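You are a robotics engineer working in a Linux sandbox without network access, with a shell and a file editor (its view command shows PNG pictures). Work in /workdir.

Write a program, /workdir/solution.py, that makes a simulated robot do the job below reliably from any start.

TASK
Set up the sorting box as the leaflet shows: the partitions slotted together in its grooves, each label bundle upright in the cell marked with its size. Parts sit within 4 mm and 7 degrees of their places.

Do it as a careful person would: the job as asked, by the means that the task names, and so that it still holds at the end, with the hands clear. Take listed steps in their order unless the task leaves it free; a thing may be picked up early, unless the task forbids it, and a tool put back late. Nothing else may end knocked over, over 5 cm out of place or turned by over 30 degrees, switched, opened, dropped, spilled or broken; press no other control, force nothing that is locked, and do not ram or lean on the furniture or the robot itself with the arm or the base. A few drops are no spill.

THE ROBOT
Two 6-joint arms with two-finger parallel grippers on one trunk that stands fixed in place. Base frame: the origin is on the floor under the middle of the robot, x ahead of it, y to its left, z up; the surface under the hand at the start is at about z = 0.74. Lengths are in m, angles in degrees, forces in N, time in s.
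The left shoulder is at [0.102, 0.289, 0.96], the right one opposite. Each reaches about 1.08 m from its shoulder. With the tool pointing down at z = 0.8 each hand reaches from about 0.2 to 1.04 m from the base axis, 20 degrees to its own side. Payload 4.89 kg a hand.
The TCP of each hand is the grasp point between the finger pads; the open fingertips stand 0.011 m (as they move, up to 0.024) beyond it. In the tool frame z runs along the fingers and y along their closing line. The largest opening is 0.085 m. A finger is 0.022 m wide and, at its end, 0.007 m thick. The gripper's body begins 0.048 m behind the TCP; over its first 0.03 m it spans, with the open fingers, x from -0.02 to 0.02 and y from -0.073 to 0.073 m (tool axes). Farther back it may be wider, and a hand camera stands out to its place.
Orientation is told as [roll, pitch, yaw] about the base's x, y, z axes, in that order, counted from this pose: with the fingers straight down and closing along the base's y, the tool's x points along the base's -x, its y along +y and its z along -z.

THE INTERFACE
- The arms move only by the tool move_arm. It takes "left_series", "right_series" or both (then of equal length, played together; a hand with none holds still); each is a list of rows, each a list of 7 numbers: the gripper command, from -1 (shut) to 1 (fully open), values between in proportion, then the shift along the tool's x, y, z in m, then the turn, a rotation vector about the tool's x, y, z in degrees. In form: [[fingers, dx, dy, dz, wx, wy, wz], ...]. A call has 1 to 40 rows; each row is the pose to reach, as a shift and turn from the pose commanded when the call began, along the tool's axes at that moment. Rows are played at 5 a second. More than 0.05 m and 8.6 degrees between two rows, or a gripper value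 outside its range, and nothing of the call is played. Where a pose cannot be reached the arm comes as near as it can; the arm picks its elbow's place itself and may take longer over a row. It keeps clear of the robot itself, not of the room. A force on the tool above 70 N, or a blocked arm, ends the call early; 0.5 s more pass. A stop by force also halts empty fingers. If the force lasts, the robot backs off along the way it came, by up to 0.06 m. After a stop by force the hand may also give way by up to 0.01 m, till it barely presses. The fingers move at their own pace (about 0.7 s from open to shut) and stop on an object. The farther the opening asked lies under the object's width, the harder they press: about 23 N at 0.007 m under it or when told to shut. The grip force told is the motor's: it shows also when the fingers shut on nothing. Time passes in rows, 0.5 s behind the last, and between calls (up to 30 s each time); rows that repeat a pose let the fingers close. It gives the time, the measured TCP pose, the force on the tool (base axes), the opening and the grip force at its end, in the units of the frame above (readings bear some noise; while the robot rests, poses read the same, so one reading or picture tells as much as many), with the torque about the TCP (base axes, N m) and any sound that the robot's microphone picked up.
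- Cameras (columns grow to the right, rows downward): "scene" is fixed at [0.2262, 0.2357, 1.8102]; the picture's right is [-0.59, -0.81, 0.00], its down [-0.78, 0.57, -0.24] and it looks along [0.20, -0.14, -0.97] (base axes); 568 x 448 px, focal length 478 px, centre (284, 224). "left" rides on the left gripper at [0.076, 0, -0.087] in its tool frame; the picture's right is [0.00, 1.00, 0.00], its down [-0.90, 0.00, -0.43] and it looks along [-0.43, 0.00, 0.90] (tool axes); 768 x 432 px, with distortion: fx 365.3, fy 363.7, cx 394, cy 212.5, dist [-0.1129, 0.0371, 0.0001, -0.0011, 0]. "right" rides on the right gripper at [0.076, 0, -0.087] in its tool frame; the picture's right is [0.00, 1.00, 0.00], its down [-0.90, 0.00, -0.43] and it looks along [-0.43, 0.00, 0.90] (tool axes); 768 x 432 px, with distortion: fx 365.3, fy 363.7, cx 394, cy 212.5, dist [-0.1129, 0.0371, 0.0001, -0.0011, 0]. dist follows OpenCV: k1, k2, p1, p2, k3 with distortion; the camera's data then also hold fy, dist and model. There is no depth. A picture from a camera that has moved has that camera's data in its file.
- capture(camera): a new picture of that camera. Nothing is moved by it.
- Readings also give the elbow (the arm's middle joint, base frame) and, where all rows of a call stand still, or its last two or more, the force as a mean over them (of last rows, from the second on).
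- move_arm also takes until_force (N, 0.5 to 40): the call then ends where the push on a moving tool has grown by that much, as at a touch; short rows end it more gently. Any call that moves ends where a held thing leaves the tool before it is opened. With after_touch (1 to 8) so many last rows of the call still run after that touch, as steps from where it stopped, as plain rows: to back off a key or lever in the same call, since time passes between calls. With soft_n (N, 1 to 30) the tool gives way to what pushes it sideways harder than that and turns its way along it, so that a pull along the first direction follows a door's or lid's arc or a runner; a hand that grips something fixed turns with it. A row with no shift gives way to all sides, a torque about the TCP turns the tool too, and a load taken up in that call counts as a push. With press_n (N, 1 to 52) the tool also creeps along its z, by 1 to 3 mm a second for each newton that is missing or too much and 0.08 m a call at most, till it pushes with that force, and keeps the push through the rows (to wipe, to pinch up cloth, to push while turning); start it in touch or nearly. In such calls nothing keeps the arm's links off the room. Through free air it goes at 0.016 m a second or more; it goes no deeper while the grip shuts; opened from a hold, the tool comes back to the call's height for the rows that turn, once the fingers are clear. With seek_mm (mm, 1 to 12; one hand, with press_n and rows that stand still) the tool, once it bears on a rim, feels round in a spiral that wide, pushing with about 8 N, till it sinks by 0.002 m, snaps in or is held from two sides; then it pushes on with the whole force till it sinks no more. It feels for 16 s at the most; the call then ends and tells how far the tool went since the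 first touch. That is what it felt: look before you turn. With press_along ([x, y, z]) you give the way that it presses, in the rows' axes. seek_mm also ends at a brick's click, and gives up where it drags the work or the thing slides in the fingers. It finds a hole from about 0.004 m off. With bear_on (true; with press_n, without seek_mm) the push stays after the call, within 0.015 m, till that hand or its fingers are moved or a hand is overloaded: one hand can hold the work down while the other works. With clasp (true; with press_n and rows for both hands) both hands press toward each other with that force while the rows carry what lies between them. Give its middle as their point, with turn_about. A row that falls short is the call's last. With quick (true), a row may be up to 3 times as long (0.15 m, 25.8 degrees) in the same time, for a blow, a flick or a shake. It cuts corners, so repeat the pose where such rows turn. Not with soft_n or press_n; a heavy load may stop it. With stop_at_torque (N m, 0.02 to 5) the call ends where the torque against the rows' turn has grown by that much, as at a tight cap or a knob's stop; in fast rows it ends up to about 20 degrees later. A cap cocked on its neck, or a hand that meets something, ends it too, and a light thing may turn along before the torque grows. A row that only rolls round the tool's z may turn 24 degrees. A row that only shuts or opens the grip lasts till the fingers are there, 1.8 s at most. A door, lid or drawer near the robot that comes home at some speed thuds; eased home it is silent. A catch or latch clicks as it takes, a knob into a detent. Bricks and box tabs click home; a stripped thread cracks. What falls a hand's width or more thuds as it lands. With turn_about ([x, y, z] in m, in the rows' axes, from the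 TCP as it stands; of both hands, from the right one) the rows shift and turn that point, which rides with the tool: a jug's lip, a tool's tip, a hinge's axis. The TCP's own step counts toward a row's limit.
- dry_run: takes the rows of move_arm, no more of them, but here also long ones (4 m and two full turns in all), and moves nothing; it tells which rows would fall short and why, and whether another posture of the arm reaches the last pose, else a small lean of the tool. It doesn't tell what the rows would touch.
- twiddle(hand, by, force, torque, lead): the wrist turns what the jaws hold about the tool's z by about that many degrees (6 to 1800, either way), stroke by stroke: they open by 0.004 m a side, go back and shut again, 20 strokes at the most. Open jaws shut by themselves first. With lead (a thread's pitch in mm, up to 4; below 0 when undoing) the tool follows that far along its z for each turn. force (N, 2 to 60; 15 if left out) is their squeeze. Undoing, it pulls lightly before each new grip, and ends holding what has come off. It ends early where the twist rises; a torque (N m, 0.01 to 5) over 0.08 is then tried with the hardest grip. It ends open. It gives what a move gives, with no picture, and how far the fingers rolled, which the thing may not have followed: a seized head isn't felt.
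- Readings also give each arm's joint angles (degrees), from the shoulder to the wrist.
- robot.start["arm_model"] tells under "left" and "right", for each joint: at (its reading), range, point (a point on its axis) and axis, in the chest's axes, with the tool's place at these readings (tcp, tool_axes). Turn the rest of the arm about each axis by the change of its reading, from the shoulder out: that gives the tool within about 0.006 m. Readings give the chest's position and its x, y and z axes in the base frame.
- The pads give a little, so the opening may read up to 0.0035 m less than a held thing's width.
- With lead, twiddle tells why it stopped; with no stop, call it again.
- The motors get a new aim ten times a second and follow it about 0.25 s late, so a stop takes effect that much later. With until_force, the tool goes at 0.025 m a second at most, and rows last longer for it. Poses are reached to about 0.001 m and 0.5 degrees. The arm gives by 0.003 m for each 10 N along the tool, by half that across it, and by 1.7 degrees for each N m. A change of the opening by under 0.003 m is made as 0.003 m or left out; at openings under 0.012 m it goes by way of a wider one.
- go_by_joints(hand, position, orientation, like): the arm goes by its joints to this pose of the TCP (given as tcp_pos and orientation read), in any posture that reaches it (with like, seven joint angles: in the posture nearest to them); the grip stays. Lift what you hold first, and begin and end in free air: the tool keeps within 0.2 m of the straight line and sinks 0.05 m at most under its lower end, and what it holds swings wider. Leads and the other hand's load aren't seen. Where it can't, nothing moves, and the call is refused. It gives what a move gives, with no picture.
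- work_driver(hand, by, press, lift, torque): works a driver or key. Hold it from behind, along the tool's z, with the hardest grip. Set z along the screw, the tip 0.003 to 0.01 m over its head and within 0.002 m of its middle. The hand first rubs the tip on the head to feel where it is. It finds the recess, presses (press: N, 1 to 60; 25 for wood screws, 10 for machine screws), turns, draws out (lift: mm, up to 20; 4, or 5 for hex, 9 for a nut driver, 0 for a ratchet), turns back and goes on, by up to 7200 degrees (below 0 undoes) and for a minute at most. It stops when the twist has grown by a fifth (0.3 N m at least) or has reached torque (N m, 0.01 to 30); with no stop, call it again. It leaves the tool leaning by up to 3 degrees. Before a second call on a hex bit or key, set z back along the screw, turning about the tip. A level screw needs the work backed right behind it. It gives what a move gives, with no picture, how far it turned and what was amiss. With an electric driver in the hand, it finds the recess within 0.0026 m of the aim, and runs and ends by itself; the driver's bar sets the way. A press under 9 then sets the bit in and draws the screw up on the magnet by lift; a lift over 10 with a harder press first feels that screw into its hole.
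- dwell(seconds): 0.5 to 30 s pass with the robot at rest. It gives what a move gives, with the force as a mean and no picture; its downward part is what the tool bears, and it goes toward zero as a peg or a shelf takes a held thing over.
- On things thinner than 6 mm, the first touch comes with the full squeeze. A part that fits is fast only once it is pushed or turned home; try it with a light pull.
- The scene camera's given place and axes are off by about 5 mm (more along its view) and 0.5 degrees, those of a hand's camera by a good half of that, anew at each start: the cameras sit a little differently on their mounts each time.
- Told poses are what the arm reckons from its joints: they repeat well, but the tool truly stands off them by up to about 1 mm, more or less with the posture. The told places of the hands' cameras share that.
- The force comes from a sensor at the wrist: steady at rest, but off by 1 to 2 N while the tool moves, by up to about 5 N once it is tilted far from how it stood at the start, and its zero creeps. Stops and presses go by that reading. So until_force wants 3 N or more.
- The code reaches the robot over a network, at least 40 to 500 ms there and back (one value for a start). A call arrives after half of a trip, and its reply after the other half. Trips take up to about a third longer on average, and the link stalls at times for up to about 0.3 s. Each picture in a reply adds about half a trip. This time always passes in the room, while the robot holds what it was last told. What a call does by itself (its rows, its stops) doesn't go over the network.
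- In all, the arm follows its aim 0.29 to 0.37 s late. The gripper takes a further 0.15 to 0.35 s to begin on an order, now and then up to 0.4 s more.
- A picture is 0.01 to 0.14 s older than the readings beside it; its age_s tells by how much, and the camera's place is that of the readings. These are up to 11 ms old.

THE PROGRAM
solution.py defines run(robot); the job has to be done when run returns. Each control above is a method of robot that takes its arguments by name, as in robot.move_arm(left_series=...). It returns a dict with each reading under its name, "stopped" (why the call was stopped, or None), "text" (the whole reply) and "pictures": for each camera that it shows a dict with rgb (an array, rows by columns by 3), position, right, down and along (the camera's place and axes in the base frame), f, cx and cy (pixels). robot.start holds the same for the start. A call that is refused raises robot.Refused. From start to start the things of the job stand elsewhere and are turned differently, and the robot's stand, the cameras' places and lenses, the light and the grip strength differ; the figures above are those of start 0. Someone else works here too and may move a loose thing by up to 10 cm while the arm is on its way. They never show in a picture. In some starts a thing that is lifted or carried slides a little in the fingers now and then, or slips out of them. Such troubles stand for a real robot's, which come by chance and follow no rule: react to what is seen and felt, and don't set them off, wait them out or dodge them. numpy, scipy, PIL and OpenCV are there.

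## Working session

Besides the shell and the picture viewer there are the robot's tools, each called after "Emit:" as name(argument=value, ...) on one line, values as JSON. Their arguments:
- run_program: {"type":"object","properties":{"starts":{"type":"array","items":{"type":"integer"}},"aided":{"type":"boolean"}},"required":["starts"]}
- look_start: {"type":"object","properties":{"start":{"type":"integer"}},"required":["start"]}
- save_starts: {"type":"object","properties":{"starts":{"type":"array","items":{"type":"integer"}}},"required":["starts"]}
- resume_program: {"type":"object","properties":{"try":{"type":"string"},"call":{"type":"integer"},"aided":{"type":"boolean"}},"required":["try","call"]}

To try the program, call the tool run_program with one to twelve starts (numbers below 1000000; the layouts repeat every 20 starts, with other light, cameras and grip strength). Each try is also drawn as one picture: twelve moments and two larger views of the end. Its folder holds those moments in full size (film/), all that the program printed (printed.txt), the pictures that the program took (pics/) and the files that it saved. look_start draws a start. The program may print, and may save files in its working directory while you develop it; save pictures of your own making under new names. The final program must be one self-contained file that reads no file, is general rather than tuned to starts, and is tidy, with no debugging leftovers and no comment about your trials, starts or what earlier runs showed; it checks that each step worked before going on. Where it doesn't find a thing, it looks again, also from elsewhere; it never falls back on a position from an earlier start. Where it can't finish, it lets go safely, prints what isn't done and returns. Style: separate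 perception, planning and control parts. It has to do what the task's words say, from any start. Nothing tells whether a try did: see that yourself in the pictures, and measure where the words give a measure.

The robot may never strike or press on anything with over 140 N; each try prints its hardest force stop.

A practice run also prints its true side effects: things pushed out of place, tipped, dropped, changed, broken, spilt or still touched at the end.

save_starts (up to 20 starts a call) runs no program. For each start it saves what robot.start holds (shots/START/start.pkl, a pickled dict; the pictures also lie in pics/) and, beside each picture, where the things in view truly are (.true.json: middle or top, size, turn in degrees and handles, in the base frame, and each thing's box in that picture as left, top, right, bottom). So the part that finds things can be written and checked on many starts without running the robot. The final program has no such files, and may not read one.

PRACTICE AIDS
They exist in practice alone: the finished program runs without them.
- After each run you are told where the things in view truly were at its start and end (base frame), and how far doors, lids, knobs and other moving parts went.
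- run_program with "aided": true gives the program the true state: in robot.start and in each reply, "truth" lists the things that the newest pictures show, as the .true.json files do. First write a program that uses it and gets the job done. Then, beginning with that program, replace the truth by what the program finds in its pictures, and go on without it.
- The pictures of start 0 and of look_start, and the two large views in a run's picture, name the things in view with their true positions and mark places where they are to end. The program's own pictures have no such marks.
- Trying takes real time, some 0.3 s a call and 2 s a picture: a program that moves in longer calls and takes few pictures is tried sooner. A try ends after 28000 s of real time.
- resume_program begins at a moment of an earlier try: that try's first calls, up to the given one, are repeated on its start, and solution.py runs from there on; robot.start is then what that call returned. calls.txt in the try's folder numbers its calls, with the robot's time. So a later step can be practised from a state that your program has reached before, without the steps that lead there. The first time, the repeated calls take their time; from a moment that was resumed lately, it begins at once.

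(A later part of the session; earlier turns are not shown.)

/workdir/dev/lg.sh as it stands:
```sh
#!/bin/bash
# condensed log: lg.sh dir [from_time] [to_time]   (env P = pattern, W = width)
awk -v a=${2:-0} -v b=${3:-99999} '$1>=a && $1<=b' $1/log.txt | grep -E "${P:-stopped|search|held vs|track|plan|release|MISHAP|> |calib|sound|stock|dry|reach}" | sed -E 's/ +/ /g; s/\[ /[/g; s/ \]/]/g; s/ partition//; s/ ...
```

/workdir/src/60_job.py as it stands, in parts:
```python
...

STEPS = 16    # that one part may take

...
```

```bash
cd /workdir && P="MISHAP|> (pick|hand|set|insert|survey|put|search)|track |SABO|fallen|plan" W=150 dev/lg.sh runs/023_start103 330 800 | head -50; echo; P="MISHAP|> (pick|hand|set|insert|survey|put|search)|track |SABO|fallen|plan" W=150 dev/lg.sh runs/023_start206 130 700 | head -50
```

```text
 362.0 > survey
 384.3 MISHAP the right cross has slipped out of the fingers
 405.1 search_fallen right cross q1.08 [448.1 42.6 752.7] [75.6 65.1 61.2] dbg12
 425.9 track right cross True seated False [19.2 160.1 -8.8] [74.6 63.5 62.4] dbg13
 425.9 plan left right cross None
 433.1 plan right right cross ('grasp', '[-33. 17. 22.9] [0.4 127.1 -127.1]', 34, 48, 'cost 10.9', False)
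 446.6 track S True seated False [-0.7 -66.9 -12.2] [-0.3 0.3 -42.5] dbg14
 446.6 > pick left S
 464.3 > set_down left
 492.3 track right cross True seated False [19.3 160.2 -8.9] [75. 63.1 62.8] dbg15
 492.3 plan left right cross None
 499.5 plan right right cross ('grasp', '[-31.5 17. 15.7] [19.5 117. -117.]', 34, 48, 'cost 13.6', False)
 499.5 > pick right right cross
 524.1 MISHAP the right cross has slipped out of the fingers
 557.9 search_fallen right cross q1.09 [437.2 32.1 751.] [75.9 57.8 57.9] dbg16
 576.7 track right cross True seated False [8.4 150. -9.5] [77.1 57.9 57.8] dbg17
 576.7 plan left right cross None
 583.9 plan right right cross None
 583.9 > pick left right cross
 609.7 > set_down left
 640.0 track right cross True seated False [-79.5 166.6 -10.] [89.4 -0. 0.6] dbg18
 640.0 plan left right cross None
 649.7 plan right right cross ('grasp', '[9.8 0. 15.] [-69.7 -69.7 69.]', 74, 85, 'cost 4.2', False)
 649.7 > pick right right cross
 670.4 > hand_over
 697.5 > insert
 738.1 track right cross True seated True [-0. 0. 0.1] [0.3 0.5 0.2] dbg22
 754.1 track S True seated False [197.5 -96.2 -12.3] [0.3 -0.1 -89.7] dbg23
 754.1 plan left S ('grasp', '[0. 0. 34.7] [180. -0. 0.]', 30, 50, 'cost 0.1', False)
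 754.1 > pick left S
 766.7 > insert
 798.6 track S True seated True [0.4 -0.1 -0.2] [0.2 -0.7 -0.2] dbg26

 130.7 track long True seated True [0.1 -0.2 0.1] [-0.2 0. -0.1] dbg6
 148.6 track left cross True seated False [74.6 -138.4 -11.2] [-0.3 0.5 -90.] dbg7
 148.6 plan left left cross ('grasp', '[0. 0. 59.4] [180. 0. 0.]', 3, 23, 'cost 0.2', False)
 148.6 > pick left left cross
 159.0 MISHAP the left cross has slipped out of the fingers
 183.0 search_fallen left cross q1.00 [403.3 168.8 749.5] [-0. 0.1 -89.9] dbg8
 199.9 track left cross True seated False [-74.1 138.8 -12.2] [-0.2 -0.3 89.9] dbg9
 199.9 plan left left cross ('grasp', '[0. 0. 59.4] [180. 0. 0.]', 3, 23, 'cost 0.2', False)
 199.9 > pick left left cross
 212.5 > insert
 218.0 #98 l rows 22 at [472. 30.1 889.6] off [-0.1 -0. -0.5] [-0.1 -0. 0.1] op 0.0 F [1.1 0.6 -1.1] j7 31 SABOTAGE drop
 218.0 MISHAP the left cross has slipped out of the fingers
 238.7 search_fallen left cross q0.97 [502.7 70. 787.] [74. -18.4 52.7] dbg10
 258.0 track left cross True seated False [24.3 39.8 26.2] [73.8 -18.3 52.5] dbg11
 258.0 plan left left cross None
 265.1 plan right left cross ('grasp', '[23.4 17. 38.4] [41.4 101.2 -101.2]', 34, 54, 'cost 1.6', False)
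 265.1 > pick right left cross
 288.1 > hand_over
 325.8 > survey
 354.2 > insert
 364.8 MISHAP the left cross has slipped out of the fingers
 389.9 search_fallen left cross q1.03 [561.5 -141.1 750.5] [45.8 -97.7 -97.1] dbg13
 409.4 track left cross True seated False [-82.5 171.7 -9.8] [83.5 38.6 39.3] dbg14
 409.4 plan left left cross None
 417.2 plan right left cross ('grasp', '[-21.5 0. 12.8] [-69.5 69.5 -69.1]', 74, 85, 'cost 2.7', False)
 417.2 > pick right left cross
 439.1 > hand_over
 470.4 > insert
 507.2 track left cross True seated True [0.3 -0.1 -0.1] [-0.1 0.3 -0.1] dbg18
 522.5 track right cross True seated False [5.2 185.9 -11.4] [-0.6 -0.6 88.9] dbg19
 522.5 plan left right cross ('grasp', '[0. 0. 59.4] [180. 0. 0.]', 3, 23, 'cost 0.2', False)
 522.5 > pick left right cross
 534.1 > insert
 550.1 #230 l rows 18 at [471.7 -17.5 868.2] off [-0.7 -0.2 0.] [0.1 -0. 0.] op 0.0 F [0.5 -0.5 -0.9] j7 36 SABOTAGE drop
 550.1 MISHAP the right cross has slipped out of the fingers
 580.6 search_fallen right cross q1.02 [476.9 -17. 761.1] [0.1 -0.1 1.5] dbg20
 596.0 track S True seated False [-83.2 176.2 -15.] [-15.3 6.2 42.] dbg21
 596.0 plan left S ('grasp', '[0. 0. 34.7] [180. -0. 0.]', 30, 50, 'cost 0.0', False)
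 596.0 > pick left S
 609.5 > insert
 643.4 track S True seated True [-0.7 -0.7 -0.4] [0.1 -1.1 -0.1] dbg24
 659.9 track M True seated False [-163.1 150.1 -12.3] [-0.2 -0. 25.3] dbg25
 659.9 plan left M ('grasp', '[0. 0. 34.7] [180. -0. 0.]', 30, 50, 'cost 0.0', False)
 659.9 > pick left M
 672.5 > insert
```

```bash
cd /workdir && sed -i 's/^STEPS = 16 /STEPS = 24 /' src/60_job.py && cp -r src tmp/src_v8 && dev/build.sh "dict(partition=0.4,bundle=0.5,entry=0.3,share=(0.5,0.98),box=0.0,seed=4)"
```

```text
(no output)
```

Emit:
run_program(starts=[222,225,227,228,229,230,231,233,234,236])

```text
start 222: the program ran to its end; ended at 1447 s after 578 calls; force stops 0; side effects: none; picture: runs/024_start222/film.png
truly, at the start (base frame, m): long partition middle [0.605, 0.168, 0.766], turned -90.0 degrees; cross partition middle [0.53, 0.168, 0.77], turned -90.0 degrees; cross partition middle [0.455, 0.168, 0.77], turned -90.0 degrees; label bundle middle [0.702, -0.167, 0.755], turned 106.0 degrees; label bundle middle [0.534, -0.138, 0.773], turned 148.0 degrees; label bundle middle [0.626, -0.053, 0.773], turned 123.0 degrees; label bundle middle [0.39, 0.092, 0.773], turned -171.0 degrees; label bundle middle [0.648, 0.102, 0.773], turned -60.0 degrees; label bundle middle [0.346, -0.233, 0.755], turned -56.0 degrees; red t-shirt middle [0.685, -0.378, 0.767], its own corners (two of the hem, then the upper outer ends) [[0.774, -0.358, 0.746], [0.704, -0.299, 0.759], [0.63, -0.29, 0.755], [0.72, -0.479, 0.745]], the middle of its top edge [0.578, -0.345, 0.758], 24% lying open; folded teal t-shirt middle [0.535, 0.386, 0.77], turned -89.0 degrees; shirt tray middle [0.57, -0.385, 0.76], turned -90.0 degrees; sorting box middle [0.53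, 0.005, 0.772], turned -90.0 degrees; folded teal t-shirt middle [0.541, 0.391, 0.75], turned -91.0 degrees; yellow t-shirt middle [0.46, -0.377, 0.766], its own corners (two of the hem, then the upper outer ends) [[0.516, -0.332, 0.76], [0.513, -0.364, 0.745], [0.457, -0.349, 0.745], [0.514, -0.481, 0.745]], the middle of its top edge [0.426, -0.393, 0.748], 23% lying open; sorting board middle [0.525, 0.01, 0.749], turned -90.0 degrees
truly, at the end (base frame, m): long partition middle [0.531, 0.005, 0.778], turned -91.0 degrees; cross partition middle [0.532, 0.029, 0.782], turned -1.0 degrees; cross partition middle [0.531, -0.02, 0.782], turned -1.0 degrees; label bundle middle [0.551, 0.052, 0.785], turned -91.0 degrees; label bundle middle [0.55, 0.004, 0.785], turned -91.0 degrees; label bundle middle [0.549, -0.044, 0.785], turned -92.0 degrees; label bundle middle [0.514, 0.052, 0.785], turned -91.0 degrees; label bundle middle [0.514, 0.006, 0.785], turned -93.0 degrees; label bundle middle [0.514, -0.044, 0.785], turned -91.0 degrees
SABOTAGE left cross partition carry 0.73
Trying again: the left cross partition has slipped out of the fingers.
SABOTAGE right cross partition entry 0.55
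Trying again: the right cross partition has slipped out of the fingers.
SABOTAGE bundle XXXL entry 0.78
Trying again: the bundle XXXL has slipped out of the fingers.
All parts are in their places.
calls 578 pics 156 cpu 177

start 225: the program ran to its end; ended at 991 s after 403 calls; force stops 0; side effects: none; picture: runs/024_start225/film.png
truly, at the start (base frame, m): long partition middle [0.555, 0.268, 0.766], turned -90.0 degrees; cross partition middle [0.48, 0.268, 0.77], turned -90.0 degrees; cross partition middle [0.405, 0.268, 0.77], turned -90.0 degrees; label bundle middle [0.36, 0.041, 0.773], turned 46.0 degrees; label bundle middle [0.598, 0.056, 0.773], turned -151.0 degrees; label bundle middle [0.589, -0.081, 0.773], turned 139.0 degrees; label bundle middle [0.365, 0.254, 0.773], turned 72.0 degrees; label bundle middle [0.433, -0.028, 0.773], turned -171.0 degrees; label bundle middle [0.358, -0.037, 0.773], turned 31.0 degrees; folded teal t-shirt middle [0.485, 0.486, 0.77], turned -89.0 degrees; folded teal t-shirt middle [0.491, 0.491, 0.75], turned -91.0 degrees; sorting box middle [0.48, 0.105, 0.772], turned -90.0 degrees; sorting board middle [0.475, 0.11, 0.749], turned -90.0 degrees; red t-shirt middle [0.635, -0.278, 0.767], its own corners (two of the hem, then the upper outer ends) [[0.724, -0.258, 0.746], [0.654, -0.199, 0.759], [0.58, -0.19, 0.755], [0.67, -0.379, 0.745]], the middle of its top edge [0.528, -0.245, 0.758], 24% lying open; sorting box leaflet middle [0.793, 0.11, 0.873], turned -80.0 degrees; shirt tray middle [0.52, -0.285, 0.76], turned -90.0 degrees
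truly, at the end (base frame, m): long partition middle [0.479, 0.106, 0.778], turned -90.0 degrees; cross partition middle [0.479, 0.13, 0.782], turned 0.0 degrees; cross partition middle [0.48, 0.081, 0.782], turned 0.0 degrees; label bundle middle [0.497, 0.154, 0.785], turned -90.0 degrees; label bundle middle [0.497, 0.105, 0.785], turned -90.0 degrees; label bundle middle [0.497, 0.058, 0.785], turned -90.0 degrees; label bundle middle [0.46, 0.154, 0.785], turned -91.0 degrees; label bundle middle [0.461, 0.104, 0.785], turned -90.0 degrees; label bundle middle [0.461, 0.057, 0.785], turned -89.0 degrees
SABOTAGE right cross partition carry 0.94
Trying again: the right cross partition has slipped out of the fingers.
SABOTAGE bundle M carry 0.62
Trying again: the bundle M has slipped out of the fingers.
SABOTAGE bundle XXL carry 0.92
Trying again: the bundle XXL has slipped out of the fingers.
All parts are in their places.
calls 403 pics 117 cpu 144

start 227: the program ran to its end; ended at 1685 s after 665 calls; force stops 0; side effects: none; picture: runs/024_start227/film.png
truly, at the start (base frame, m): long partition middle [0.555, 0.218, 0.766], turned -90.0 degrees; cross partition middle [0.48, 0.218, 0.77], turned -90.0 degrees; cross partition middle [0.405, 0.218, 0.77], turned -90.0 degrees; label bundle middle [0.345, -0.043, 0.773], turned -91.0 degrees; label bundle middle [0.572, -0.096, 0.773], turned 111.0 degrees; label bundle middle [0.4, -0.075, 0.773], turned 53.0 degrees; label bundle middle [0.353, 0.179, 0.773], turned -61.0 degrees; label bundle middle [0.366, 0.095, 0.773], turned -133.0 degrees; label bundle middle [0.556, 0.063, 0.773], turned 101.0 degrees; folded teal t-shirt middle [0.485, 0.436, 0.77], turned -89.0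 degrees; folded teal t-shirt middle [0.491, 0.441, 0.75], turned -91.0 degrees; sorting box leaflet middle [0.76, 0.036, 0.873], turned -98.0 degrees; red t-shirt middle [0.635, -0.328, 0.767], its own corners (two of the hem, then the upper outer ends) [[0.724, -0.308, 0.746], [0.654, -0.249, 0.759], [0.58, -0.24, 0.755], [0.67, -0.429, 0.745]], the middle of its top edge [0.528, -0.295, 0.758], 24% lying open; shirt tray middle [0.52, -0.335, 0.76], turned -90.0 degrees; sorting box middle [0.48, 0.055, 0.772], turned -90.0 degrees; yellow t-shirt middle [0.41, -0.327, 0.766], its own corners (two of the hem, then the upper outer ends) [[0.466, -0.282, 0.76], [0.463, -0.314, 0.745], [0.407, -0.299, 0.745], [0.464, -0.431, 0.745]], the middle of its top edge [0.376, -0.343, 0.748], 23% lying open
truly, at the end (base frame, m): long partition middle [0.482, 0.055, 0.778], turned 90.0 degrees; cross partition middle [0.481, 0.031, 0.782], turned -1.0 degrees; cross partition middle [0.482, 0.078, 0.782], turned 180.0 degrees; label bundle middle [0.499, 0.103, 0.785], turned 89.0 degrees; label bundle middle [0.499, 0.054, 0.785], turned -90.0 degrees; label bundle middle [0.499, 0.007, 0.785], turned -89.0 degrees; label bundle middle [0.464, 0.103, 0.785], turned -90.0 degrees; label bundle middle [0.463, 0.054, 0.785], turned -91.0 degrees; label bundle middle [0.463, 0.007, 0.785], turned -90.0 degrees
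SABOTAGE long partition carry 0.85
Trying again: the long partition has slipped out of the fingers.
Trying again: the long partition does not go in.
Trying again: the long partition has slipped out of the fingers.
SABOTAGE left cross partition carry 0.62
Trying again: the left cross partition has slipped out of the fingers.
SABOTAGE right cross partition carry 0.68
Trying again: the right cross partition has slipped out of the fingers.
SABOTAGE bundle S entry 0.87
Trying again: the bundle S has slipped out of the fingers.
SABOTAGE bundle M entry 0.79
Trying again: the bundle M has slipped out of the fingers.
SABOTAGE bundle L carry 0.94
Trying again: the bundle L has slipped out of the fingers.
Trying again: the fingers have missed the bundle XXL.
SABOTAGE bundle XXL entry 0.56
Trying again: the bundle XXL has slipped out of the fingers.
All parts are in their places.
calls 665 pics 189 cpu 308

start 228: the program ran to its end; ended at 996 s after 473 calls; force stops 0; side effects: none; picture: runs/024_start228/film.png
truly, at the start (base frame, m): long partition middle [0.505, 0.118, 0.766], turned -90.0 degrees; cross partition middle [0.43, 0.118, 0.77], turned -90.0 degrees; cross partition middle [0.355, 0.118, 0.77], turned -90.0 degrees; label bundle middle [0.42, -0.2, 0.773], turned 107.0 degrees; label bundle middle [0.558, -0.194, 0.773], turned -83.0 degrees; label bundle middle [0.327, -0.118, 0.773], turned 151.0 degrees; label bundle middle [0.489, -0.258, 0.773], turned 121.0 degrees; label bundle middle [0.321, -0.031, 0.773], turned -156.0 degrees; label bundle middle [0.266, -0.268, 0.769], turned 172.0 degrees; yellow t-shirt middle [0.36, -0.427, 0.766], its own corners (two of the hem, then the upper outer ends) [[0.416, -0.382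, 0.76], [0.414, -0.414, 0.745], [0.357, -0.399, 0.745], [0.414, -0.531, 0.745]], the middle of its top edge [0.326, -0.443, 0.748], 23% lying open; shirt tray middle [0.47, -0.435, 0.76], turned -90.0 degrees; red t-shirt middle [0.586, -0.427, 0.767], its own corners (two of the hem, then the upper outer ends) [[0.675, -0.408, 0.746], [0.604, -0.349, 0.759], [0.53, -0.34, 0.755], [0.621, -0.529, 0.745]], the middle of its top edge [0.478, -0.395, 0.758], 24% lying open; sorting box leaflet middle [0.716, -0.07, 0.873], turned -83.0 degrees; sorting box middle [0.43, -0.045, 0.772], turned -90.0 degrees; sorting board middle [0.425, -0.04, 0.749], turned -90.0 degrees; folded teal t-shirt middle [0.435, 0.336, 0.77], turned -89.0 degrees
truly, at the end (base frame, m): long partition middle [0.428, -0.045, 0.778], turned -90.0 degrees; cross partition middle [0.428, -0.02, 0.782], turned 0.0 degrees; cross partition middle [0.428, -0.069, 0.782], turned 0.0 degrees; label bundle middle [0.446, 0.003, 0.785], turned 90.0 degrees; label bundle middle [0.445, -0.045, 0.785], turned -90.0 degrees; label bundle middle [0.446, -0.093, 0.785], turned -90.0 degrees; label bundle middle [0.411, 0.003, 0.785], turned -90.0 degrees; label bundle middle [0.41, -0.045, 0.785], turned -90.0 degrees; label bundle middle [0.409, -0.093, 0.785], turned -90.0 degrees
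SABOTAGE bundle S carry 0.63
Trying again: the bundle S has slipped out of the fingers.
SABOTAGE bundle XL entry 0.9
Trying again: the bundle XL has slipped out of the fingers.
All parts are in their places.
calls 473 pics 111 cpu 119

start 229: the program ran to its end; ended at 1429 s after 600 calls; force stops 0; side effects: none; picture: runs/024_start229/film.png
truly, at the start (base frame, m): long partition middle [0.505, 0.168, 0.766], turned -90.0 degrees; cross partition middle [0.43, 0.168, 0.77], turned -90.0 degrees; cross partition middle [0.355, 0.168, 0.77], turned -90.0 degrees; label bundle middle [0.336, -0.164, 0.773], turned -10.0 degrees; label bundle middle [0.269, -0.036, 0.769], turned 14.0 degrees; label bundle middle [0.51, -0.018, 0.773], turned 95.0 degrees; label bundle middle [0.276, -0.1, 0.771], turned 144.0 degrees; label bundle middle [0.551, 0.056, 0.773], turned 95.0 degrees; label bundle middle [0.414, -0.186, 0.773], turned 148.0 degrees; sorting box leaflet middle [0.708, 0.063, 0.873], turned -95.0 degrees; red t-shirt middle [0.586, -0.377, 0.767], its own corners (two of the hem, then the upper outer ends) [[0.675, -0.358, 0.746], [0.604, -0.299, 0.759], [0.53, -0.29, 0.755], [0.621, -0.479, 0.745]], the middle of its top edge [0.478, -0.345, 0.758], 24% lying open; folded teal t-shirt middle [0.435, 0.386, 0.77], turned -89.0 degrees; sorting box middle [0.43, 0.005, 0.772], turned -90.0 degrees; folded teal t-shirt middle [0.441, 0.392, 0.75], turned -91.0 degrees; shirt tray middle [0.47, -0.385, 0.76], turned -90.0 degrees; sorting board middle [0.425, 0.01, 0.749], turned -90.0 degrees
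truly, at the end (base frame, m): long partition middle [0.428, 0.005, 0.778], turned -90.0 degrees; cross partition middle [0.429, -0.019, 0.782], turned 0.0 degrees; cross partition middle [0.428, 0.029, 0.782], turned 0.0 degrees; label bundle middle [0.446, 0.053, 0.785], turned 90.0 degrees; label bundle middle [0.446, 0.006, 0.785], turned -90.0 degrees; label bundle middle [0.446, -0.043, 0.785], turned -90.0 degrees; label bundle middle [0.409, 0.054, 0.785], turned -90.0 degrees; label bundle middle [0.41, 0.005, 0.785], turned -91.0 degrees; label bundle middle [0.41, -0.043, 0.785], turned -90.0 degrees
SABOTAGE long partition carry 0.81
Trying again: the long partition has slipped out of the fingers.
SABOTAGE bundle S carry 0.52
Trying again: the bundle S has slipped out of the fingers.
Trying again: the fingers have missed the bundle S.
SABOTAGE bundle XXXL carry 0.51
Trying again: the bundle XXXL has slipped out of the fingers.
All parts are in their places.
calls 600 pics 149 cpu 182

start 230: the program ran to its end; ended at 1412 s after 570 calls; force stops 0; side effects: none; picture: runs/024_start230/film.png
truly, at the start (base frame, m): long partition middle [0.505, 0.118, 0.766], turned -90.0 degrees; cross partition middle [0.43, 0.118, 0.77], turned -90.0 degrees; cross partition middle [0.355, 0.118, 0.77], turned -90.0 degrees; label bundle middle [0.532, -0.195, 0.773], turned -148.0 degrees; label bundle middle [0.386, -0.25, 0.773], turned -97.0 degrees; label bundle middle [0.305, -0.227, 0.773], turned 127.0 degrees; label bundle middle [0.276, -0.137, 0.771], turned -142.0 degrees; label bundle middle [0.411, -0.174, 0.773], turned 176.0 degrees; label bundle middle [0.512, -0.076, 0.773], turned -171.0 degrees; red t-shirt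 middle [0.585, -0.428, 0.767], its own corners (two of the hem, then the upper outer ends) [[0.674, -0.408, 0.746], [0.604, -0.349, 0.759], [0.53, -0.34, 0.755], [0.62, -0.529, 0.745]], the middle of its top edge [0.478, -0.395, 0.758], 24% lying open; shirt tray middle [0.47, -0.435, 0.76], turned -90.0 degrees; sorting box leaflet middle [0.727, -0.067, 0.873], turned -96.0 degrees; sorting box middle [0.43, -0.045, 0.772], turned -90.0 degrees; yellow t-shirt middle [0.36, -0.427, 0.766], its own corners (two of the hem, then the upper outer ends) [[0.416, -0.382, 0.76], [0.413, -0.414, 0.745], [0.357, -0.399, 0.745], [0.414, -0.531, 0.745]], the middle of its top edge [0.326, -0.443, 0.748], 23% lying open; sorting board middle [0.425, -0.04, 0.749], turned -90.0 degrees; folded teal t-shirt middle [0.435, 0.336, 0.77], turned -89.0 degrees
truly, at the end (base frame, m): long partition middle [0.43, -0.045, 0.778], turned -90.0 degrees; cross partition middle [0.43, -0.069, 0.782], turned 180.0 degrees; cross partition middle [0.43, -0.021, 0.782], turned 0.0 degrees; label bundle middle [0.448, 0.003, 0.785], turned -90.0 degrees; label bundle middle [0.448, -0.045, 0.785], turned -90.0 degrees; label bundle middle [0.447, -0.094, 0.785], turned -90.0 degrees; label bundle middle [0.412, 0.003, 0.785], turned -90.0 degrees; label bundle middle [0.412, -0.046, 0.785], turned -91.0 degrees; label bundle middle [0.411, -0.092, 0.785], turned -90.0 degrees
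SABOTAGE long partition carry 0.56
Trying again: the long partition has slipped out of the fingers.
Trying again: the left cross partition has slipped out of the fingers.
SABOTAGE left cross partition entry 0.74
Trying again: the left cross partition has slipped out of the fingers.
SABOTAGE right cross partition carry 0.66
Trying again: the right cross partition has slipped out of the fingers.
Trying again: the right cross partition has slipped out of the fingers.
SABOTAGE bundle S carry 0.91
Trying again: the bundle S has slipped out of the fingers.
Trying again: the bundle M has slipped out of the fingers.
SABOTAGE bundle XXL entry 0.53
Trying again: the bundle XXL has slipped out of the fingers.
SABOTAGE bundle XXXL carry 0.5
Trying again: the bundle XXXL has slipped out of the fingers.
All parts are in their places.
calls 570 pics 153 cpu 241

start 231: the program ran to its end; ended at 2212 s after 811 calls; force stops 0; side effects: none; picture: runs/024_start231/film.png
truly, at the start (base frame, m): long partition middle [0.605, 0.118, 0.766], turned -90.0 degrees; cross partition middle [0.53, 0.118, 0.77], turned -90.0 degrees; cross partition middle [0.455, 0.118, 0.77], turned -90.0 degrees; label bundle middle [0.658, -0.038, 0.773], turned 127.0 degrees; label bundle middle [0.485, -0.266, 0.773], turned -173.0 degrees; label bundle middle [0.368, -0.08, 0.77], turned 25.0 degrees; label bundle middle [0.398, -0.218, 0.773], turned 117.0 degrees; label bundle middle [0.438, -0.011, 0.773], turned 52.0 degrees; label bundle middle [0.63, -0.24, 0.773], turned -145.0 degrees; yellow t-shirt middle [0.46, -0.427, 0.766], its own corners (two of the hem, then the upper outer ends) [[0.516, -0.382, 0.76], [0.513, -0.414, 0.745], [0.457, -0.399,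 0.745], [0.514, -0.531, 0.745]], the middle of its top edge [0.426, -0.443, 0.748], 23% lying open; sorting box middle [0.53, -0.045, 0.772], turned -90.0 degrees; shirt tray middle [0.57, -0.435, 0.76], turned -90.0 degrees; sorting box leaflet middle [0.845, -0.051, 0.873], turned -92.0 degrees; sorting board middle [0.525, -0.04, 0.749], turned -90.0 degrees; folded teal t-shirt middle [0.535, 0.336, 0.77], turned -89.0 degrees; red t-shirt middle [0.685, -0.428, 0.767], its own corners (two of the hem, then the upper outer ends) [[0.774, -0.408, 0.746], [0.704, -0.349, 0.759], [0.63, -0.34, 0.755], [0.72, -0.529, 0.745]], the middle of its top edge [0.578, -0.395, 0.758], 24% lying open
truly, at the end (base frame, m): long partition middle [0.529, -0.044, 0.778], turned -89.0 degrees; cross partition middle [0.529, -0.02, 0.782], turned 1.0 degrees; cross partition middle [0.529, -0.068, 0.782], turned -179.0 degrees; label bundle middle [0.546, 0.004, 0.785], turned 90.0 degrees; label bundle middle [0.546, -0.043, 0.785], turned -88.0 degrees; label bundle middle [0.548, -0.091, 0.785], turned -89.0 degrees; label bundle middle [0.509, 0.005, 0.785], turned -89.0 degrees; label bundle middle [0.511, -0.044, 0.785], turned -89.0 degrees; label bundle middle [0.513, -0.093, 0.785], turned -89.0 degrees
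SABOTAGE right cross partition carry 0.86
Trying again: the right cross partition has slipped out of the fingers.
Trying again: the right cross partition has slipped out of the fingers.
SABOTAGE bundle S carry 0.79
Trying again: the bundle S has slipped out of the fingers.
Trying again: the bundle S has slipped out of the fingers.
Trying again: the bundle S has slipped out of the fingers.
Trying again: the bundle S has slipped out of the fingers.
SABOTAGE bundle L carry 0.94
Trying again: the bundle L has slipped out of the fingers.
Trying again: the bundle L has slipped out of the fingers.
SABOTAGE bundle XL entry 0.94
Trying again: the bundle XL has slipped out of the fingers.
SABOTAGE bundle XXL entry 0.75
Trying again: the bundle XXL has slipped out of the fingers.
All parts are in their places.
calls 811 pics 192 cpu 275

start 233: the program ran to its end; ended at 2013 s after 1079 calls; force stops 0; side effects: none; picture: runs/024_start233/film.png
truly, at the start (base frame, m): long partition middle [0.555, 0.168, 0.766], turned -90.0 degrees; cross partition middle [0.48, 0.168, 0.77], turned -90.0 degrees; cross partition middle [0.405, 0.168, 0.77], turned -90.0 degrees; label bundle middle [0.407, -0.222, 0.773], turned -43.0 degrees; label bundle middle [0.587, -0.047, 0.773], turned 31.0 degrees; label bundle middle [0.576, -0.119, 0.773], turned -93.0 degrees; label bundle middle [0.347, -0.115, 0.773], turned -112.0 degrees; label bundle middle [0.497, -0.175, 0.773], turned -50.0 degrees; label bundle middle [0.324, 0.05, 0.77], turned -52.0 degrees; red t-shirt middle [0.635, -0.378, 0.767], its own corners (two of the hem, then the upper outer ends) [[0.724, -0.358, 0.746], [0.654, -0.299, 0.759], [0.58, -0.29, 0.755], [0.67, -0.479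, 0.745]], the middle of its top edge [0.528, -0.345, 0.758], 24% lying open; shirt tray middle [0.52, -0.385, 0.76], turned -90.0 degrees; yellow t-shirt middle [0.41, -0.377, 0.766], its own corners (two of the hem, then the upper outer ends) [[0.466, -0.332, 0.76], [0.463, -0.364, 0.745], [0.407, -0.349, 0.745], [0.464, -0.481, 0.745]], the middle of its top edge [0.376, -0.393, 0.748], 23% lying open; folded teal t-shirt middle [0.485, 0.386, 0.77], turned -89.0 degrees; sorting box middle [0.48, 0.005, 0.772], turned -90.0 degrees; folded teal t-shirt middle [0.491, 0.391, 0.75], turned -91.0 degrees; sorting box leaflet middle [0.741, 0.054, 0.873], turned -89.0 degrees
truly, at the end (base frame, m): long partition middle [0.478, 0.004, 0.778], turned -91.0 degrees; cross partition middle [0.574, 0.008, 0.77], turned 95.0 degrees; cross partition middle [0.478, 0.028, 0.782], turned -1.0 degrees; label bundle middle [0.497, 0.052, 0.785], turned 89.0 degrees; label bundle middle [0.358, -0.041, 0.773], turned 180.0 degrees; label bundle middle [0.576, -0.119, 0.773], turned -93.0 degrees; label bundle middle [0.347, -0.115, 0.773], turned -112.0 degrees; label bundle middle [0.497, -0.175, 0.773], turned -50.0 degrees; label bundle middle [0.322, 0.051, 0.77], turned -53.0 degrees
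SABOTAGE left cross partition entry 0.58
Trying again: the left cross partition has slipped out of the fingers.
SABOTAGE bundle M carry 0.79
Trying again: the bundle M has slipped out of the fingers.
Trying again: the left cross partition does not go in.
Trying again: the left cross partition does not go in.
Trying again: the left cross partition has slipped out of the fingers.
Trying again: the left cross partition does not go in.
Trying again: the left cross partition does not go in.
Trying again: the left cross partition has slipped out of the fingers.
Trying again: the left cross partition does not go in.
Trying again: the left cross partition does not go in.
Trying again: the left cross partition does not go in.
Trying again: the left cross partition does not go in.
Trying again: the left cross partition does not go in.
Trying again: the left cross partition does not go in.
Trying again: the left cross partition has slipped out of the fingers.
Giving up: the left cross partition could not be put in.
Not in place: left cross partition, right cross partition, bundle S, bundle M, bundle L, bundle XL, bundle XXL, bundle XXXL
calls 1079 pics 413 cpu 447

start 234: the program ran to its end; ended at 1388 s after 625 calls; force stops 0; side effects: none; picture: runs/024_start234/film.png
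truly, at the start (base frame, m): long partition middle [0.555, 0.168, 0.766], turned -90.0 degrees; cross partition middle [0.48, 0.168, 0.77], turned -90.0 degrees; cross partition middle [0.405, 0.168, 0.77], turned -90.0 degrees; label bundle middle [0.597, -0.137, 0.773], turned 108.0 degrees; label bundle middle [0.414, -0.225, 0.773], turned 122.0 degrees; label bundle middle [0.386, -0.146, 0.773], turned -166.0 degrees; label bundle middle [0.37, 0.031, 0.773], turned -121.0 degrees; label bundle middle [0.515, -0.167, 0.773], turned 116.0 degrees; label bundle middle [0.354, 0.158, 0.773], turned -131.0 degrees; sorting box middle [0.48, 0.005, 0.772], turned -90.0 degrees; folded teal t-shirt middle [0.485, 0.386, 0.77], turned -89.0 degrees; sorting box leaflet middle [0.765, -0.033, 0.873], turned -92.0 degrees; sorting board middle [0.475, 0.01, 0.749], turned -90.0 degrees; folded teal t-shirt middle [0.491, 0.391, 0.75], turned -91.0 degrees; red t-shirt middle [0.635, -0.378, 0.767], its own corners (two of the hem, then the upper outer ends) [[0.724, -0.358, 0.746], [0.654, -0.299, 0.759], [0.58, -0.29, 0.755], [0.67, -0.479, 0.745]], the middle of its top edge [0.528, -0.345, 0.758], 24% lying open; shirt tray middle [0.52, -0.385, 0.76], turned -90.0 degrees
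truly, at the end (base frame, m): long partition middle [0.478, 0.007, 0.778], turned -90.0 degrees; cross partition middle [0.477, -0.017, 0.782], turned 0.0 degrees; cross partition middle [0.478, 0.031, 0.782], turned 0.0 degrees; label bundle middle [0.495, 0.056, 0.785], turned 90.0 degrees; label bundle middle [0.495, 0.007, 0.785], turned -90.0 degrees; label bundle middle [0.494, -0.041, 0.785], turned -90.0 degrees; label bundle middle [0.459, 0.055, 0.785], turned -89.0 degrees; label bundle middle [0.46, 0.006, 0.785], turned -90.0 degrees; label bundle middle [0.46, -0.04, 0.785], turned -87.0 degrees
SABOTAGE bundle S entry 0.86
Trying again: the bundle S has slipped out of the fingers.
SABOTAGE bundle M carry 0.66
Trying again: the bundle M has slipped out of the fingers.
SABOTAGE bundle L carry 0.78
Trying again: the bundle L has slipped out of the fingers.
Trying again: the fingers have missed the bundle L.
SABOTAGE bundle XXL entry 0.8
Trying again: the bundle XXL has slipped out of the fingers.
All parts are in their places.
calls 625 pics 156 cpu 204

start 236: the program ran to its end; ended at 835 s after 365 calls; force stops 0; side effects: none; picture: runs/024_start236/film.png
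truly, at the start (base frame, m): long partition middle [0.555, 0.218, 0.766], turned -90.0 degrees; cross partition middle [0.48, 0.218, 0.77], turned -90.0 degrees; cross partition middle [0.405, 0.218, 0.77], turned -90.0 degrees; label bundle middle [0.57, 0.061, 0.773], turned 29.0 degrees; label bundle middle [0.368, 0.14, 0.773], turned -114.0 degrees; label bundle middle [0.582, -0.096, 0.773], turned -41.0 degrees; label bundle middle [0.322, -0.176, 0.77], turned 180.0 degrees; label bundle middle [0.443, -0.138, 0.773], turned -83.0 degrees; label bundle middle [0.59, -0.007, 0.773], turned 7.0 degrees; folded teal t-shirt middle [0.485, 0.436, 0.77], turned -89.0 degrees; folded teal t-shirt middle [0.491, 0.441, 0.75], turned -91.0 degrees; sorting box middle [0.48, 0.055, 0.772], turned -90.0 degrees; red t-shirt middle [0.635, -0.328, 0.767], its own corners (two of the hem, then the upper outer ends) [[0.724, -0.308, 0.746], [0.654, -0.249, 0.759], [0.58, -0.24, 0.755], [0.67, -0.429, 0.745]], the middle of its top edge [0.528, -0.295, 0.758], 24% lying open; sorting board middle [0.475, 0.06, 0.749], turned -90.0 degrees; sorting box leaflet middle [0.756, 0.077, 0.873], turned -92.0 degrees; shirt tray middle [0.52, -0.335, 0.76], turned -90.0 degrees
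truly, at the end (base frame, m): long partition middle [0.48, 0.055, 0.778], turned -90.0 degrees; cross partition middle [0.48, 0.031, 0.782], turned 0.0 degrees; cross partition middle [0.48, 0.079, 0.782], turned 0.0 degrees; label bundle middle [0.499, 0.102, 0.785], turned -90.0 degrees; label bundle middle [0.498, 0.055, 0.785], turned -91.0 degrees; label bundle middle [0.498, 0.006, 0.785], turned -90.0 degrees; label bundle middle [0.463, 0.104, 0.785], turned -90.0 degrees; label bundle middle [0.463, 0.055, 0.785], turned -90.0 degrees; label bundle middle [0.463, 0.007, 0.785], turned -90.0 degrees
SABOTAGE right cross partition carry 0.54
Trying again: the right cross partition has slipped out of the fingers.
SABOTAGE bundle XL entry 0.95
Trying again: the bundle XL has slipped out of the fingers.
All parts are in their places.
calls 365 pics 105 cpu 113
```

```bash
cd /workdir && P="MISHAP|> (pick|hand|set|insert|survey|put|search)|track |SABO|fallen|plan|stock" W=150 dev/lg.sh runs/024_start233 130 720 | head -60; awk '$1>=400 && $1<=640' runs/024_start233/log.txt | grep -E "follow .*cross|search " | cut -c1-130 | head -20
```

```text
 133.0 track long True seated True [0.8 -0. 0.1] [0.3 -0.1 -0.] dbg6
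 149.9 track left cross True seated False [74.7 -138.6 -11.8] [-0.4 0.4 -89.9] dbg7
 149.9 plan left left cross ('grasp', '[0. 0. 59.4] [180. 0. 0.]', 3, 23, 'cost 0.2', False)
 149.9 > pick left left cross
 162.5 > insert
 178.1 #76 l rows 17 at [473.7 27.9 868.2] off [-0.4 -0.2 -0.] [-0.2 -0. -0.1] op 0.0 F [0.5 -0.4 0.9] j7 31 SABOTAGE drop
 178.1 MISHAP the left cross has slipped out of the fingers
 208.0 search_fallen left cross q1.00 [468.2 28.9 784.1] [39.1 1.8 172.1] dbg8
 228.5 track left cross True seated False [11.4 -1.1 23.2] [1.2 -25.6 -3.5] dbg9
 228.5 plan left left cross ('grasp', '[0. 0. 59.4] [180. 0. 0.]', 3, 23, 'cost 0.0', False)
 228.5 > pick left left cross
 241.3 > survey
 262.5 stock dbg10 missing []
 262.5 > insert
 305.5 track left cross True seated True [0.6 -0.1 -0.3] [-0.1 0.1 -0.3] dbg14
 320.6 track right cross True seated False [2.6 186.4 -12.1] [-0.1 -0. 89.6] dbg15
 320.6 plan left right cross ('grasp', '[0. 0. 59.4] [180. 0. 0.]', 3, 23, 'cost 0.2', False)
 320.6 > pick left right cross
 333.0 > insert
 367.0 track right cross True seated True [0.4 -0.3 0.1] [0. 0.3 0.] dbg19
 383.4 track S True seated False [-275.9 86.6 -12.2] [0.3 0.4 47.7] dbg20
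 383.4 plan left S ('grasp', '[-7. 0. 34.7] [180. -0. 0.]', 30, 50, 'cost 4.5', False)
 383.4 > pick left S
 396.1 > insert
 428.2 track S True seated True [0.3 0.9 -0.3] [0.4 -0.6 0.] dbg23
 446.8 track M True seated False [-51.3 -92.1 -12.3] [-0.7 0.5 -58.4] dbg24
 446.8 plan left M ('grasp', '[0. 0. 34.7] [0. 180. 0.]', 30, 50, 'cost 0.1', False)
 446.8 > pick left M
 460.7 > insert
 468.0 #209 l rows 28 at [495. 3.6 886.1] off [0. 0.1 -0.2] [-0.1 0.1 0.] op 0.0 F [0.4 -0.8 1.] j7 -60 SABOTAGE drop
 468.0 MISHAP the M has slipped out of the fingers
 489.7 search_fallen M q1.06 [491.5 3.2 815.9] [-32.7 -2.7 103.7] dbg25
 506.5 track M True seated False [0.1 -3.1 30.2] [22.4 -18. 15.8] dbg26
 506.5 plan left M ('grasp', '[0. 0. 34.7] [0. 180. 0.]', 30, 50, 'cost 0.0', False)
 506.5 > pick left M
 519.5 > survey
 542.5 stock dbg27 missing ['long', 'S']
 542.5 > put_aside left
 542.5 > set_down left
 595.0 > search_for long
 595.0 > survey
 621.2 stock dbg28 missing ['long', 'S']
 662.0 search_fallen long q0.86 [476.6 3.7 761.4] [0.1 0.2 89.5] dbg29
 679.5 track left cross True seated False [-0.3 -47.8 0.8] [-0.1 -0.2 0.] dbg30
 679.5 plan left left cross ('grasp', '[0. 0. 59.4] [0. 180. 0.]', 3, 23, 'cost 3.4', False)
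 679.5 > pick left left cross
 690.9 > survey
 712.2 stock dbg31 missing ['S']
 712.2 > insert
 523.8    search box q0.58 [638.  -50.8 749. ] [   0.2    0.1 -179.7]
 542.5    follow right cross partition q0.08 [-0.1 -0.6 -0.9] [3.4 0.4 0.2]
 542.5    follow left cross partition q0.33 [2.1 0.3 5.7] [-3.1 -0.2  1.1]
 542.5    search bundle S q0.39 [ 466.1 -361.7  769.5] [11.5 17.3  0.3]
 542.5    search long partition q0.42 [816.7  80.7 749.2] [ 0.1  0.  68.2]
 542.5    search long partition q0.00 [810.9 109.9 779.6] [103.2  79.9   3.6]
 542.5    search left cross partition q0.58 [675.2  66.6 750.2] [ 0.1 -0.1 78.6]
 542.5    search left cross partition q0.76 [475.1 -20.7 761.3] [ 0.1  0.4 -0.5]
 542.5    search right cross partition q0.58 [675.4  66.5 749.3] [-0.  -0.1 79.2]
 542.5    search right cross partition q0.51 [444.3   8.7 748.5] [24.6 21.8 95.8]
 602.7    search box q0.90 [476.9   3.  748.7] [  0.    0.1 -90.6]
 621.2    follow right cross partition q0.00 [ 3.  -3.6  0.9] [-7.1 -3.9  1.5]
 621.2    follow left cross partition q0.91 [ 1.4 -0.3 -0. ] [-0.2 -0.7 -0.1]
 621.2    search bundle S q0.38 [ 450.  -326.4  771.9] [-3.8 27.6 47.8]
 621.2    search long partition q0.54 [554.4 166.5 749.2] [ 0.1  0.1 90. ]
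 621.2    search long partition q0.00 [678.7 197.  753.3] [-57.2   6.4  74.8]
 621.2    search right cross partition q0.48 [683.3  61.1 750.3] [ 0.   0.  64.2]
 621.2    search right cross partition q0.63 [678.7 -57.7 750.7] [-26.3 -23.   88.7]
```

```bash
cd /workdir && awk '$1>=519 && $1<=543' runs/024_start233/log.txt | grep -E "box|capture" | cut -c1-130 | head; python - <<'EOF'
import cv2,numpy as np
b=cv2.imread('runs/024_start233/dbg_027_stock.jpg')
cv2.imwrite('tmp/a.png',b[:432])
EOF
grep -h "search box" runs/0{19,2*}_*/log.txt | sed -E 's/.*q([0-9.-]+).*/\1/' | sort -n | awk '{a[NR]=$1} END{for(i=1;i<=14;i++)printf a[i]" "; print "... n="NR, a[int(NR/10)], a[int(NR/2)]}'; grep -A1 -E "search box q0\.[0-6]" runs/0{19,2*}_*/log.txt | grep -v "^--" | sed -E 's/runs.//; s/.log.txt//; s/ +/ /g' | cut -c1-110 | head -40
```

```text
 523.8      #235 capture left
 523.8    search box q0.58 [638.  -50.8 749. ] [   0.2    0.1 -179.7]
 523.8    follow box q0.70 [ 0.4 -0.1 -0. ] [ 0.   0.  -0.1]
 527.1      #237 capture left
 529.2      #239 capture left
 531.7      #241 capture left
 535.9      #243 capture left
 542.5      #246 capture left
 542.5    follow box q-0.14 [-0.9  0.3 -0. ] [ 0.  -0.   0.4]
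0.00 0.09 0.12 0.14 0.17 0.17 0.18 0.20 0.23 0.23 0.23 0.27 0.27 0.30 ... n=239 0.44 0.92
020_start82: 410.2 search box q0.23 [757.4 -25.5 749.5] [ -0.2 0. -92.7]
020_start82- 411.9 #197 l rows 17 at [ 699.3 -164.3 1032.7] off [-269. -364.3 -8.1] [ 3.9 -25. -15.2] op 85.0 
020_start82: 411.9 search box q0.17 [522.1 26. 749.3] [ -0. -0.1 -86. ]
020_start82- 413.3 #199 l rows 12 at [ 699.3 -163.5 1038.2] off [-266.6 -13.5 -13.1] [ 4.1 -25.1 -15.2] op 85.
020_start82: 413.3 search box q0.17 [522.5 27.9 750. ] [ 0. -0.1 -86.3]
020_start82- 414.8 #201 l rows 12 at [ 696.8 -162.1 1048.7] off [-142.1 -212.1 33.4] [ 4.2 -25.7 -15.2] op 85.
020_start82: 414.8 search box q0.27 [756.7 -27.8 749.9] [ -0. -0. -93.]
020_start82- 414.8 > install bundle M
020_start82: 418.5 search box q0.27 [756.3 -28.9 751. ] [ 0.1 0.2 -93.1]
020_start82- 420.1 #207 l rows 16 at [ 694. -159.1 1066.1] off [-250. -359.1 -36.1] [ 4.9 -26. -15.1] op 85.0 
020_start82: 420.1 search box q0.40 [518.1 2.9 749.5] [ -0.1 0. -90.2]
020_start82- 421.6 #209 l rows 11 at [ 693.1 -158.3 1070.8] off [-247.2 -8.3 -40. ] [ 4.9 -26.1 -15. ] op 85.0
020_start82: 421.6 search box q0.23 [514.6 4.4 749.7] [ -0.3 0.3 -94.1]
020_start82- 423.1 #211 l rows 10 at [ 692.3 -157.2 1076.1] off [-126.5 -207.2 10.5] [ 5.1 -26.2 -15. ] op 85.
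020_start82: 423.1 search box q0.44 [520. 4.5 748.8] [ -0.2 -0.2 -95.3]
020_start82- 423.1 > install bundle L
020_start82: 426.8 search box q0.58 [521.5 3.9 749.4] [ -0.2 -0.1 -93.8]
020_start82- 426.8 follow box q0.73 [0. 0.1 0. ] [-0. 0. -0.]
020_start82:1073.6 search box q0.39 [751. 76. 749.4] [ -0.1 -0. -109.2]
020_start82-1076.7 #527 l rows 8 at [ 451.4 200.3 1139.1] off [0.7 0.3 0.2] [ 0.1 -0. -0.1] op 30.1 F [-0.1 -0
020_start82:1076.7 search box q0.51 [522.3 2.9 750.3] [ -0.1 -0. -93.8]
020_start82-1076.7 follow box q0.87 [0.1 0.1 0. ] [ 0. -0. -0.]
020_start85: 374.2 search box q0.64 [477.6 105.3 749.3] [ 0.1 0.3 -89.9]
020_start85- 374.2 follow box q0.70 [0. 0.1 0. ] [ 0. 0. -0.]
020_start87:1218.7 search box q0.69 [483.9 56.3 748.1] [ -0.1 -0.1 -86.7]
020_start87-1218.7 follow box q0.74 [ 0.8 -1.8 0. ] [-0. 0. -1.8]
020_start91: 805.2 search box q0.09 [489.1 58.9 748.1] [-0.1 -0.1 89.2]
020_start91- 808.5 #345 l rows 9 at [ 451.9 200. 1138.8] off [ 0.1 -0. 0.3] [ 0. 0. -0.1] op 30.0 F [ 0.1 -1.1
020_start91: 808.5 search box q0.33 [600.2 521.8 748.5] [ -0. -0.2 -95.4]
020_start91- 812.4 #347 l rows 12 at [ 452.2 -150.1 1138.9] off [-0.1 -0.1 0.1] [ 0. 0. -0.1] op 30.0 F [ 0.1 
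020_start91: 812.4 search box q0.20 [ 552.4 -331.6 749.5] [ -0.1 -0.1 154. ]
020_start91- 815.8 #349 l rows 9 at [ 582.2 50.3 1139.1] off [-0.1 0.3 -0.1] [ 0. 0. -0.1] op 30.0 F [-0.8 -0.
020_start95: 163.2 search box q0.00 None
020_start95- 168.4 #66 l rows 21 at [ 453.2 181.2 1139.6] off [-0.1 -0.2 -0.6] [-0.2 0. -0.1] op 85.0 F [ 0.7 
021_start82: 559.5 search box q0.37 [750.1 -59.1 750.2] [ 0.3 0. 170.9]
021_start82- 562.5 #258 l rows 8 at [ 451.9 199.6 1138.9] off [ 0.1 -0.4 0.2] [-0.1 -0.1 -0. ] op 30.1 F [ 0.6
022_start100:2599.9 search box q0.69 [432.6 54.1 749.2] [ 0.1 -0.1 -92.2]
022_start100-2599.9 follow box q0.83 [-0. -0.1 0. ] [ 0. 0. -0.]
022_start100:2692.3 search box q0.68 [432.4 53.9 749. ] [ 0.1 0. -92.2]
022_start100-2692.3 follow box q0.83 [ 0.1 -0. 0. ] [ 0. 0. -0.]
```

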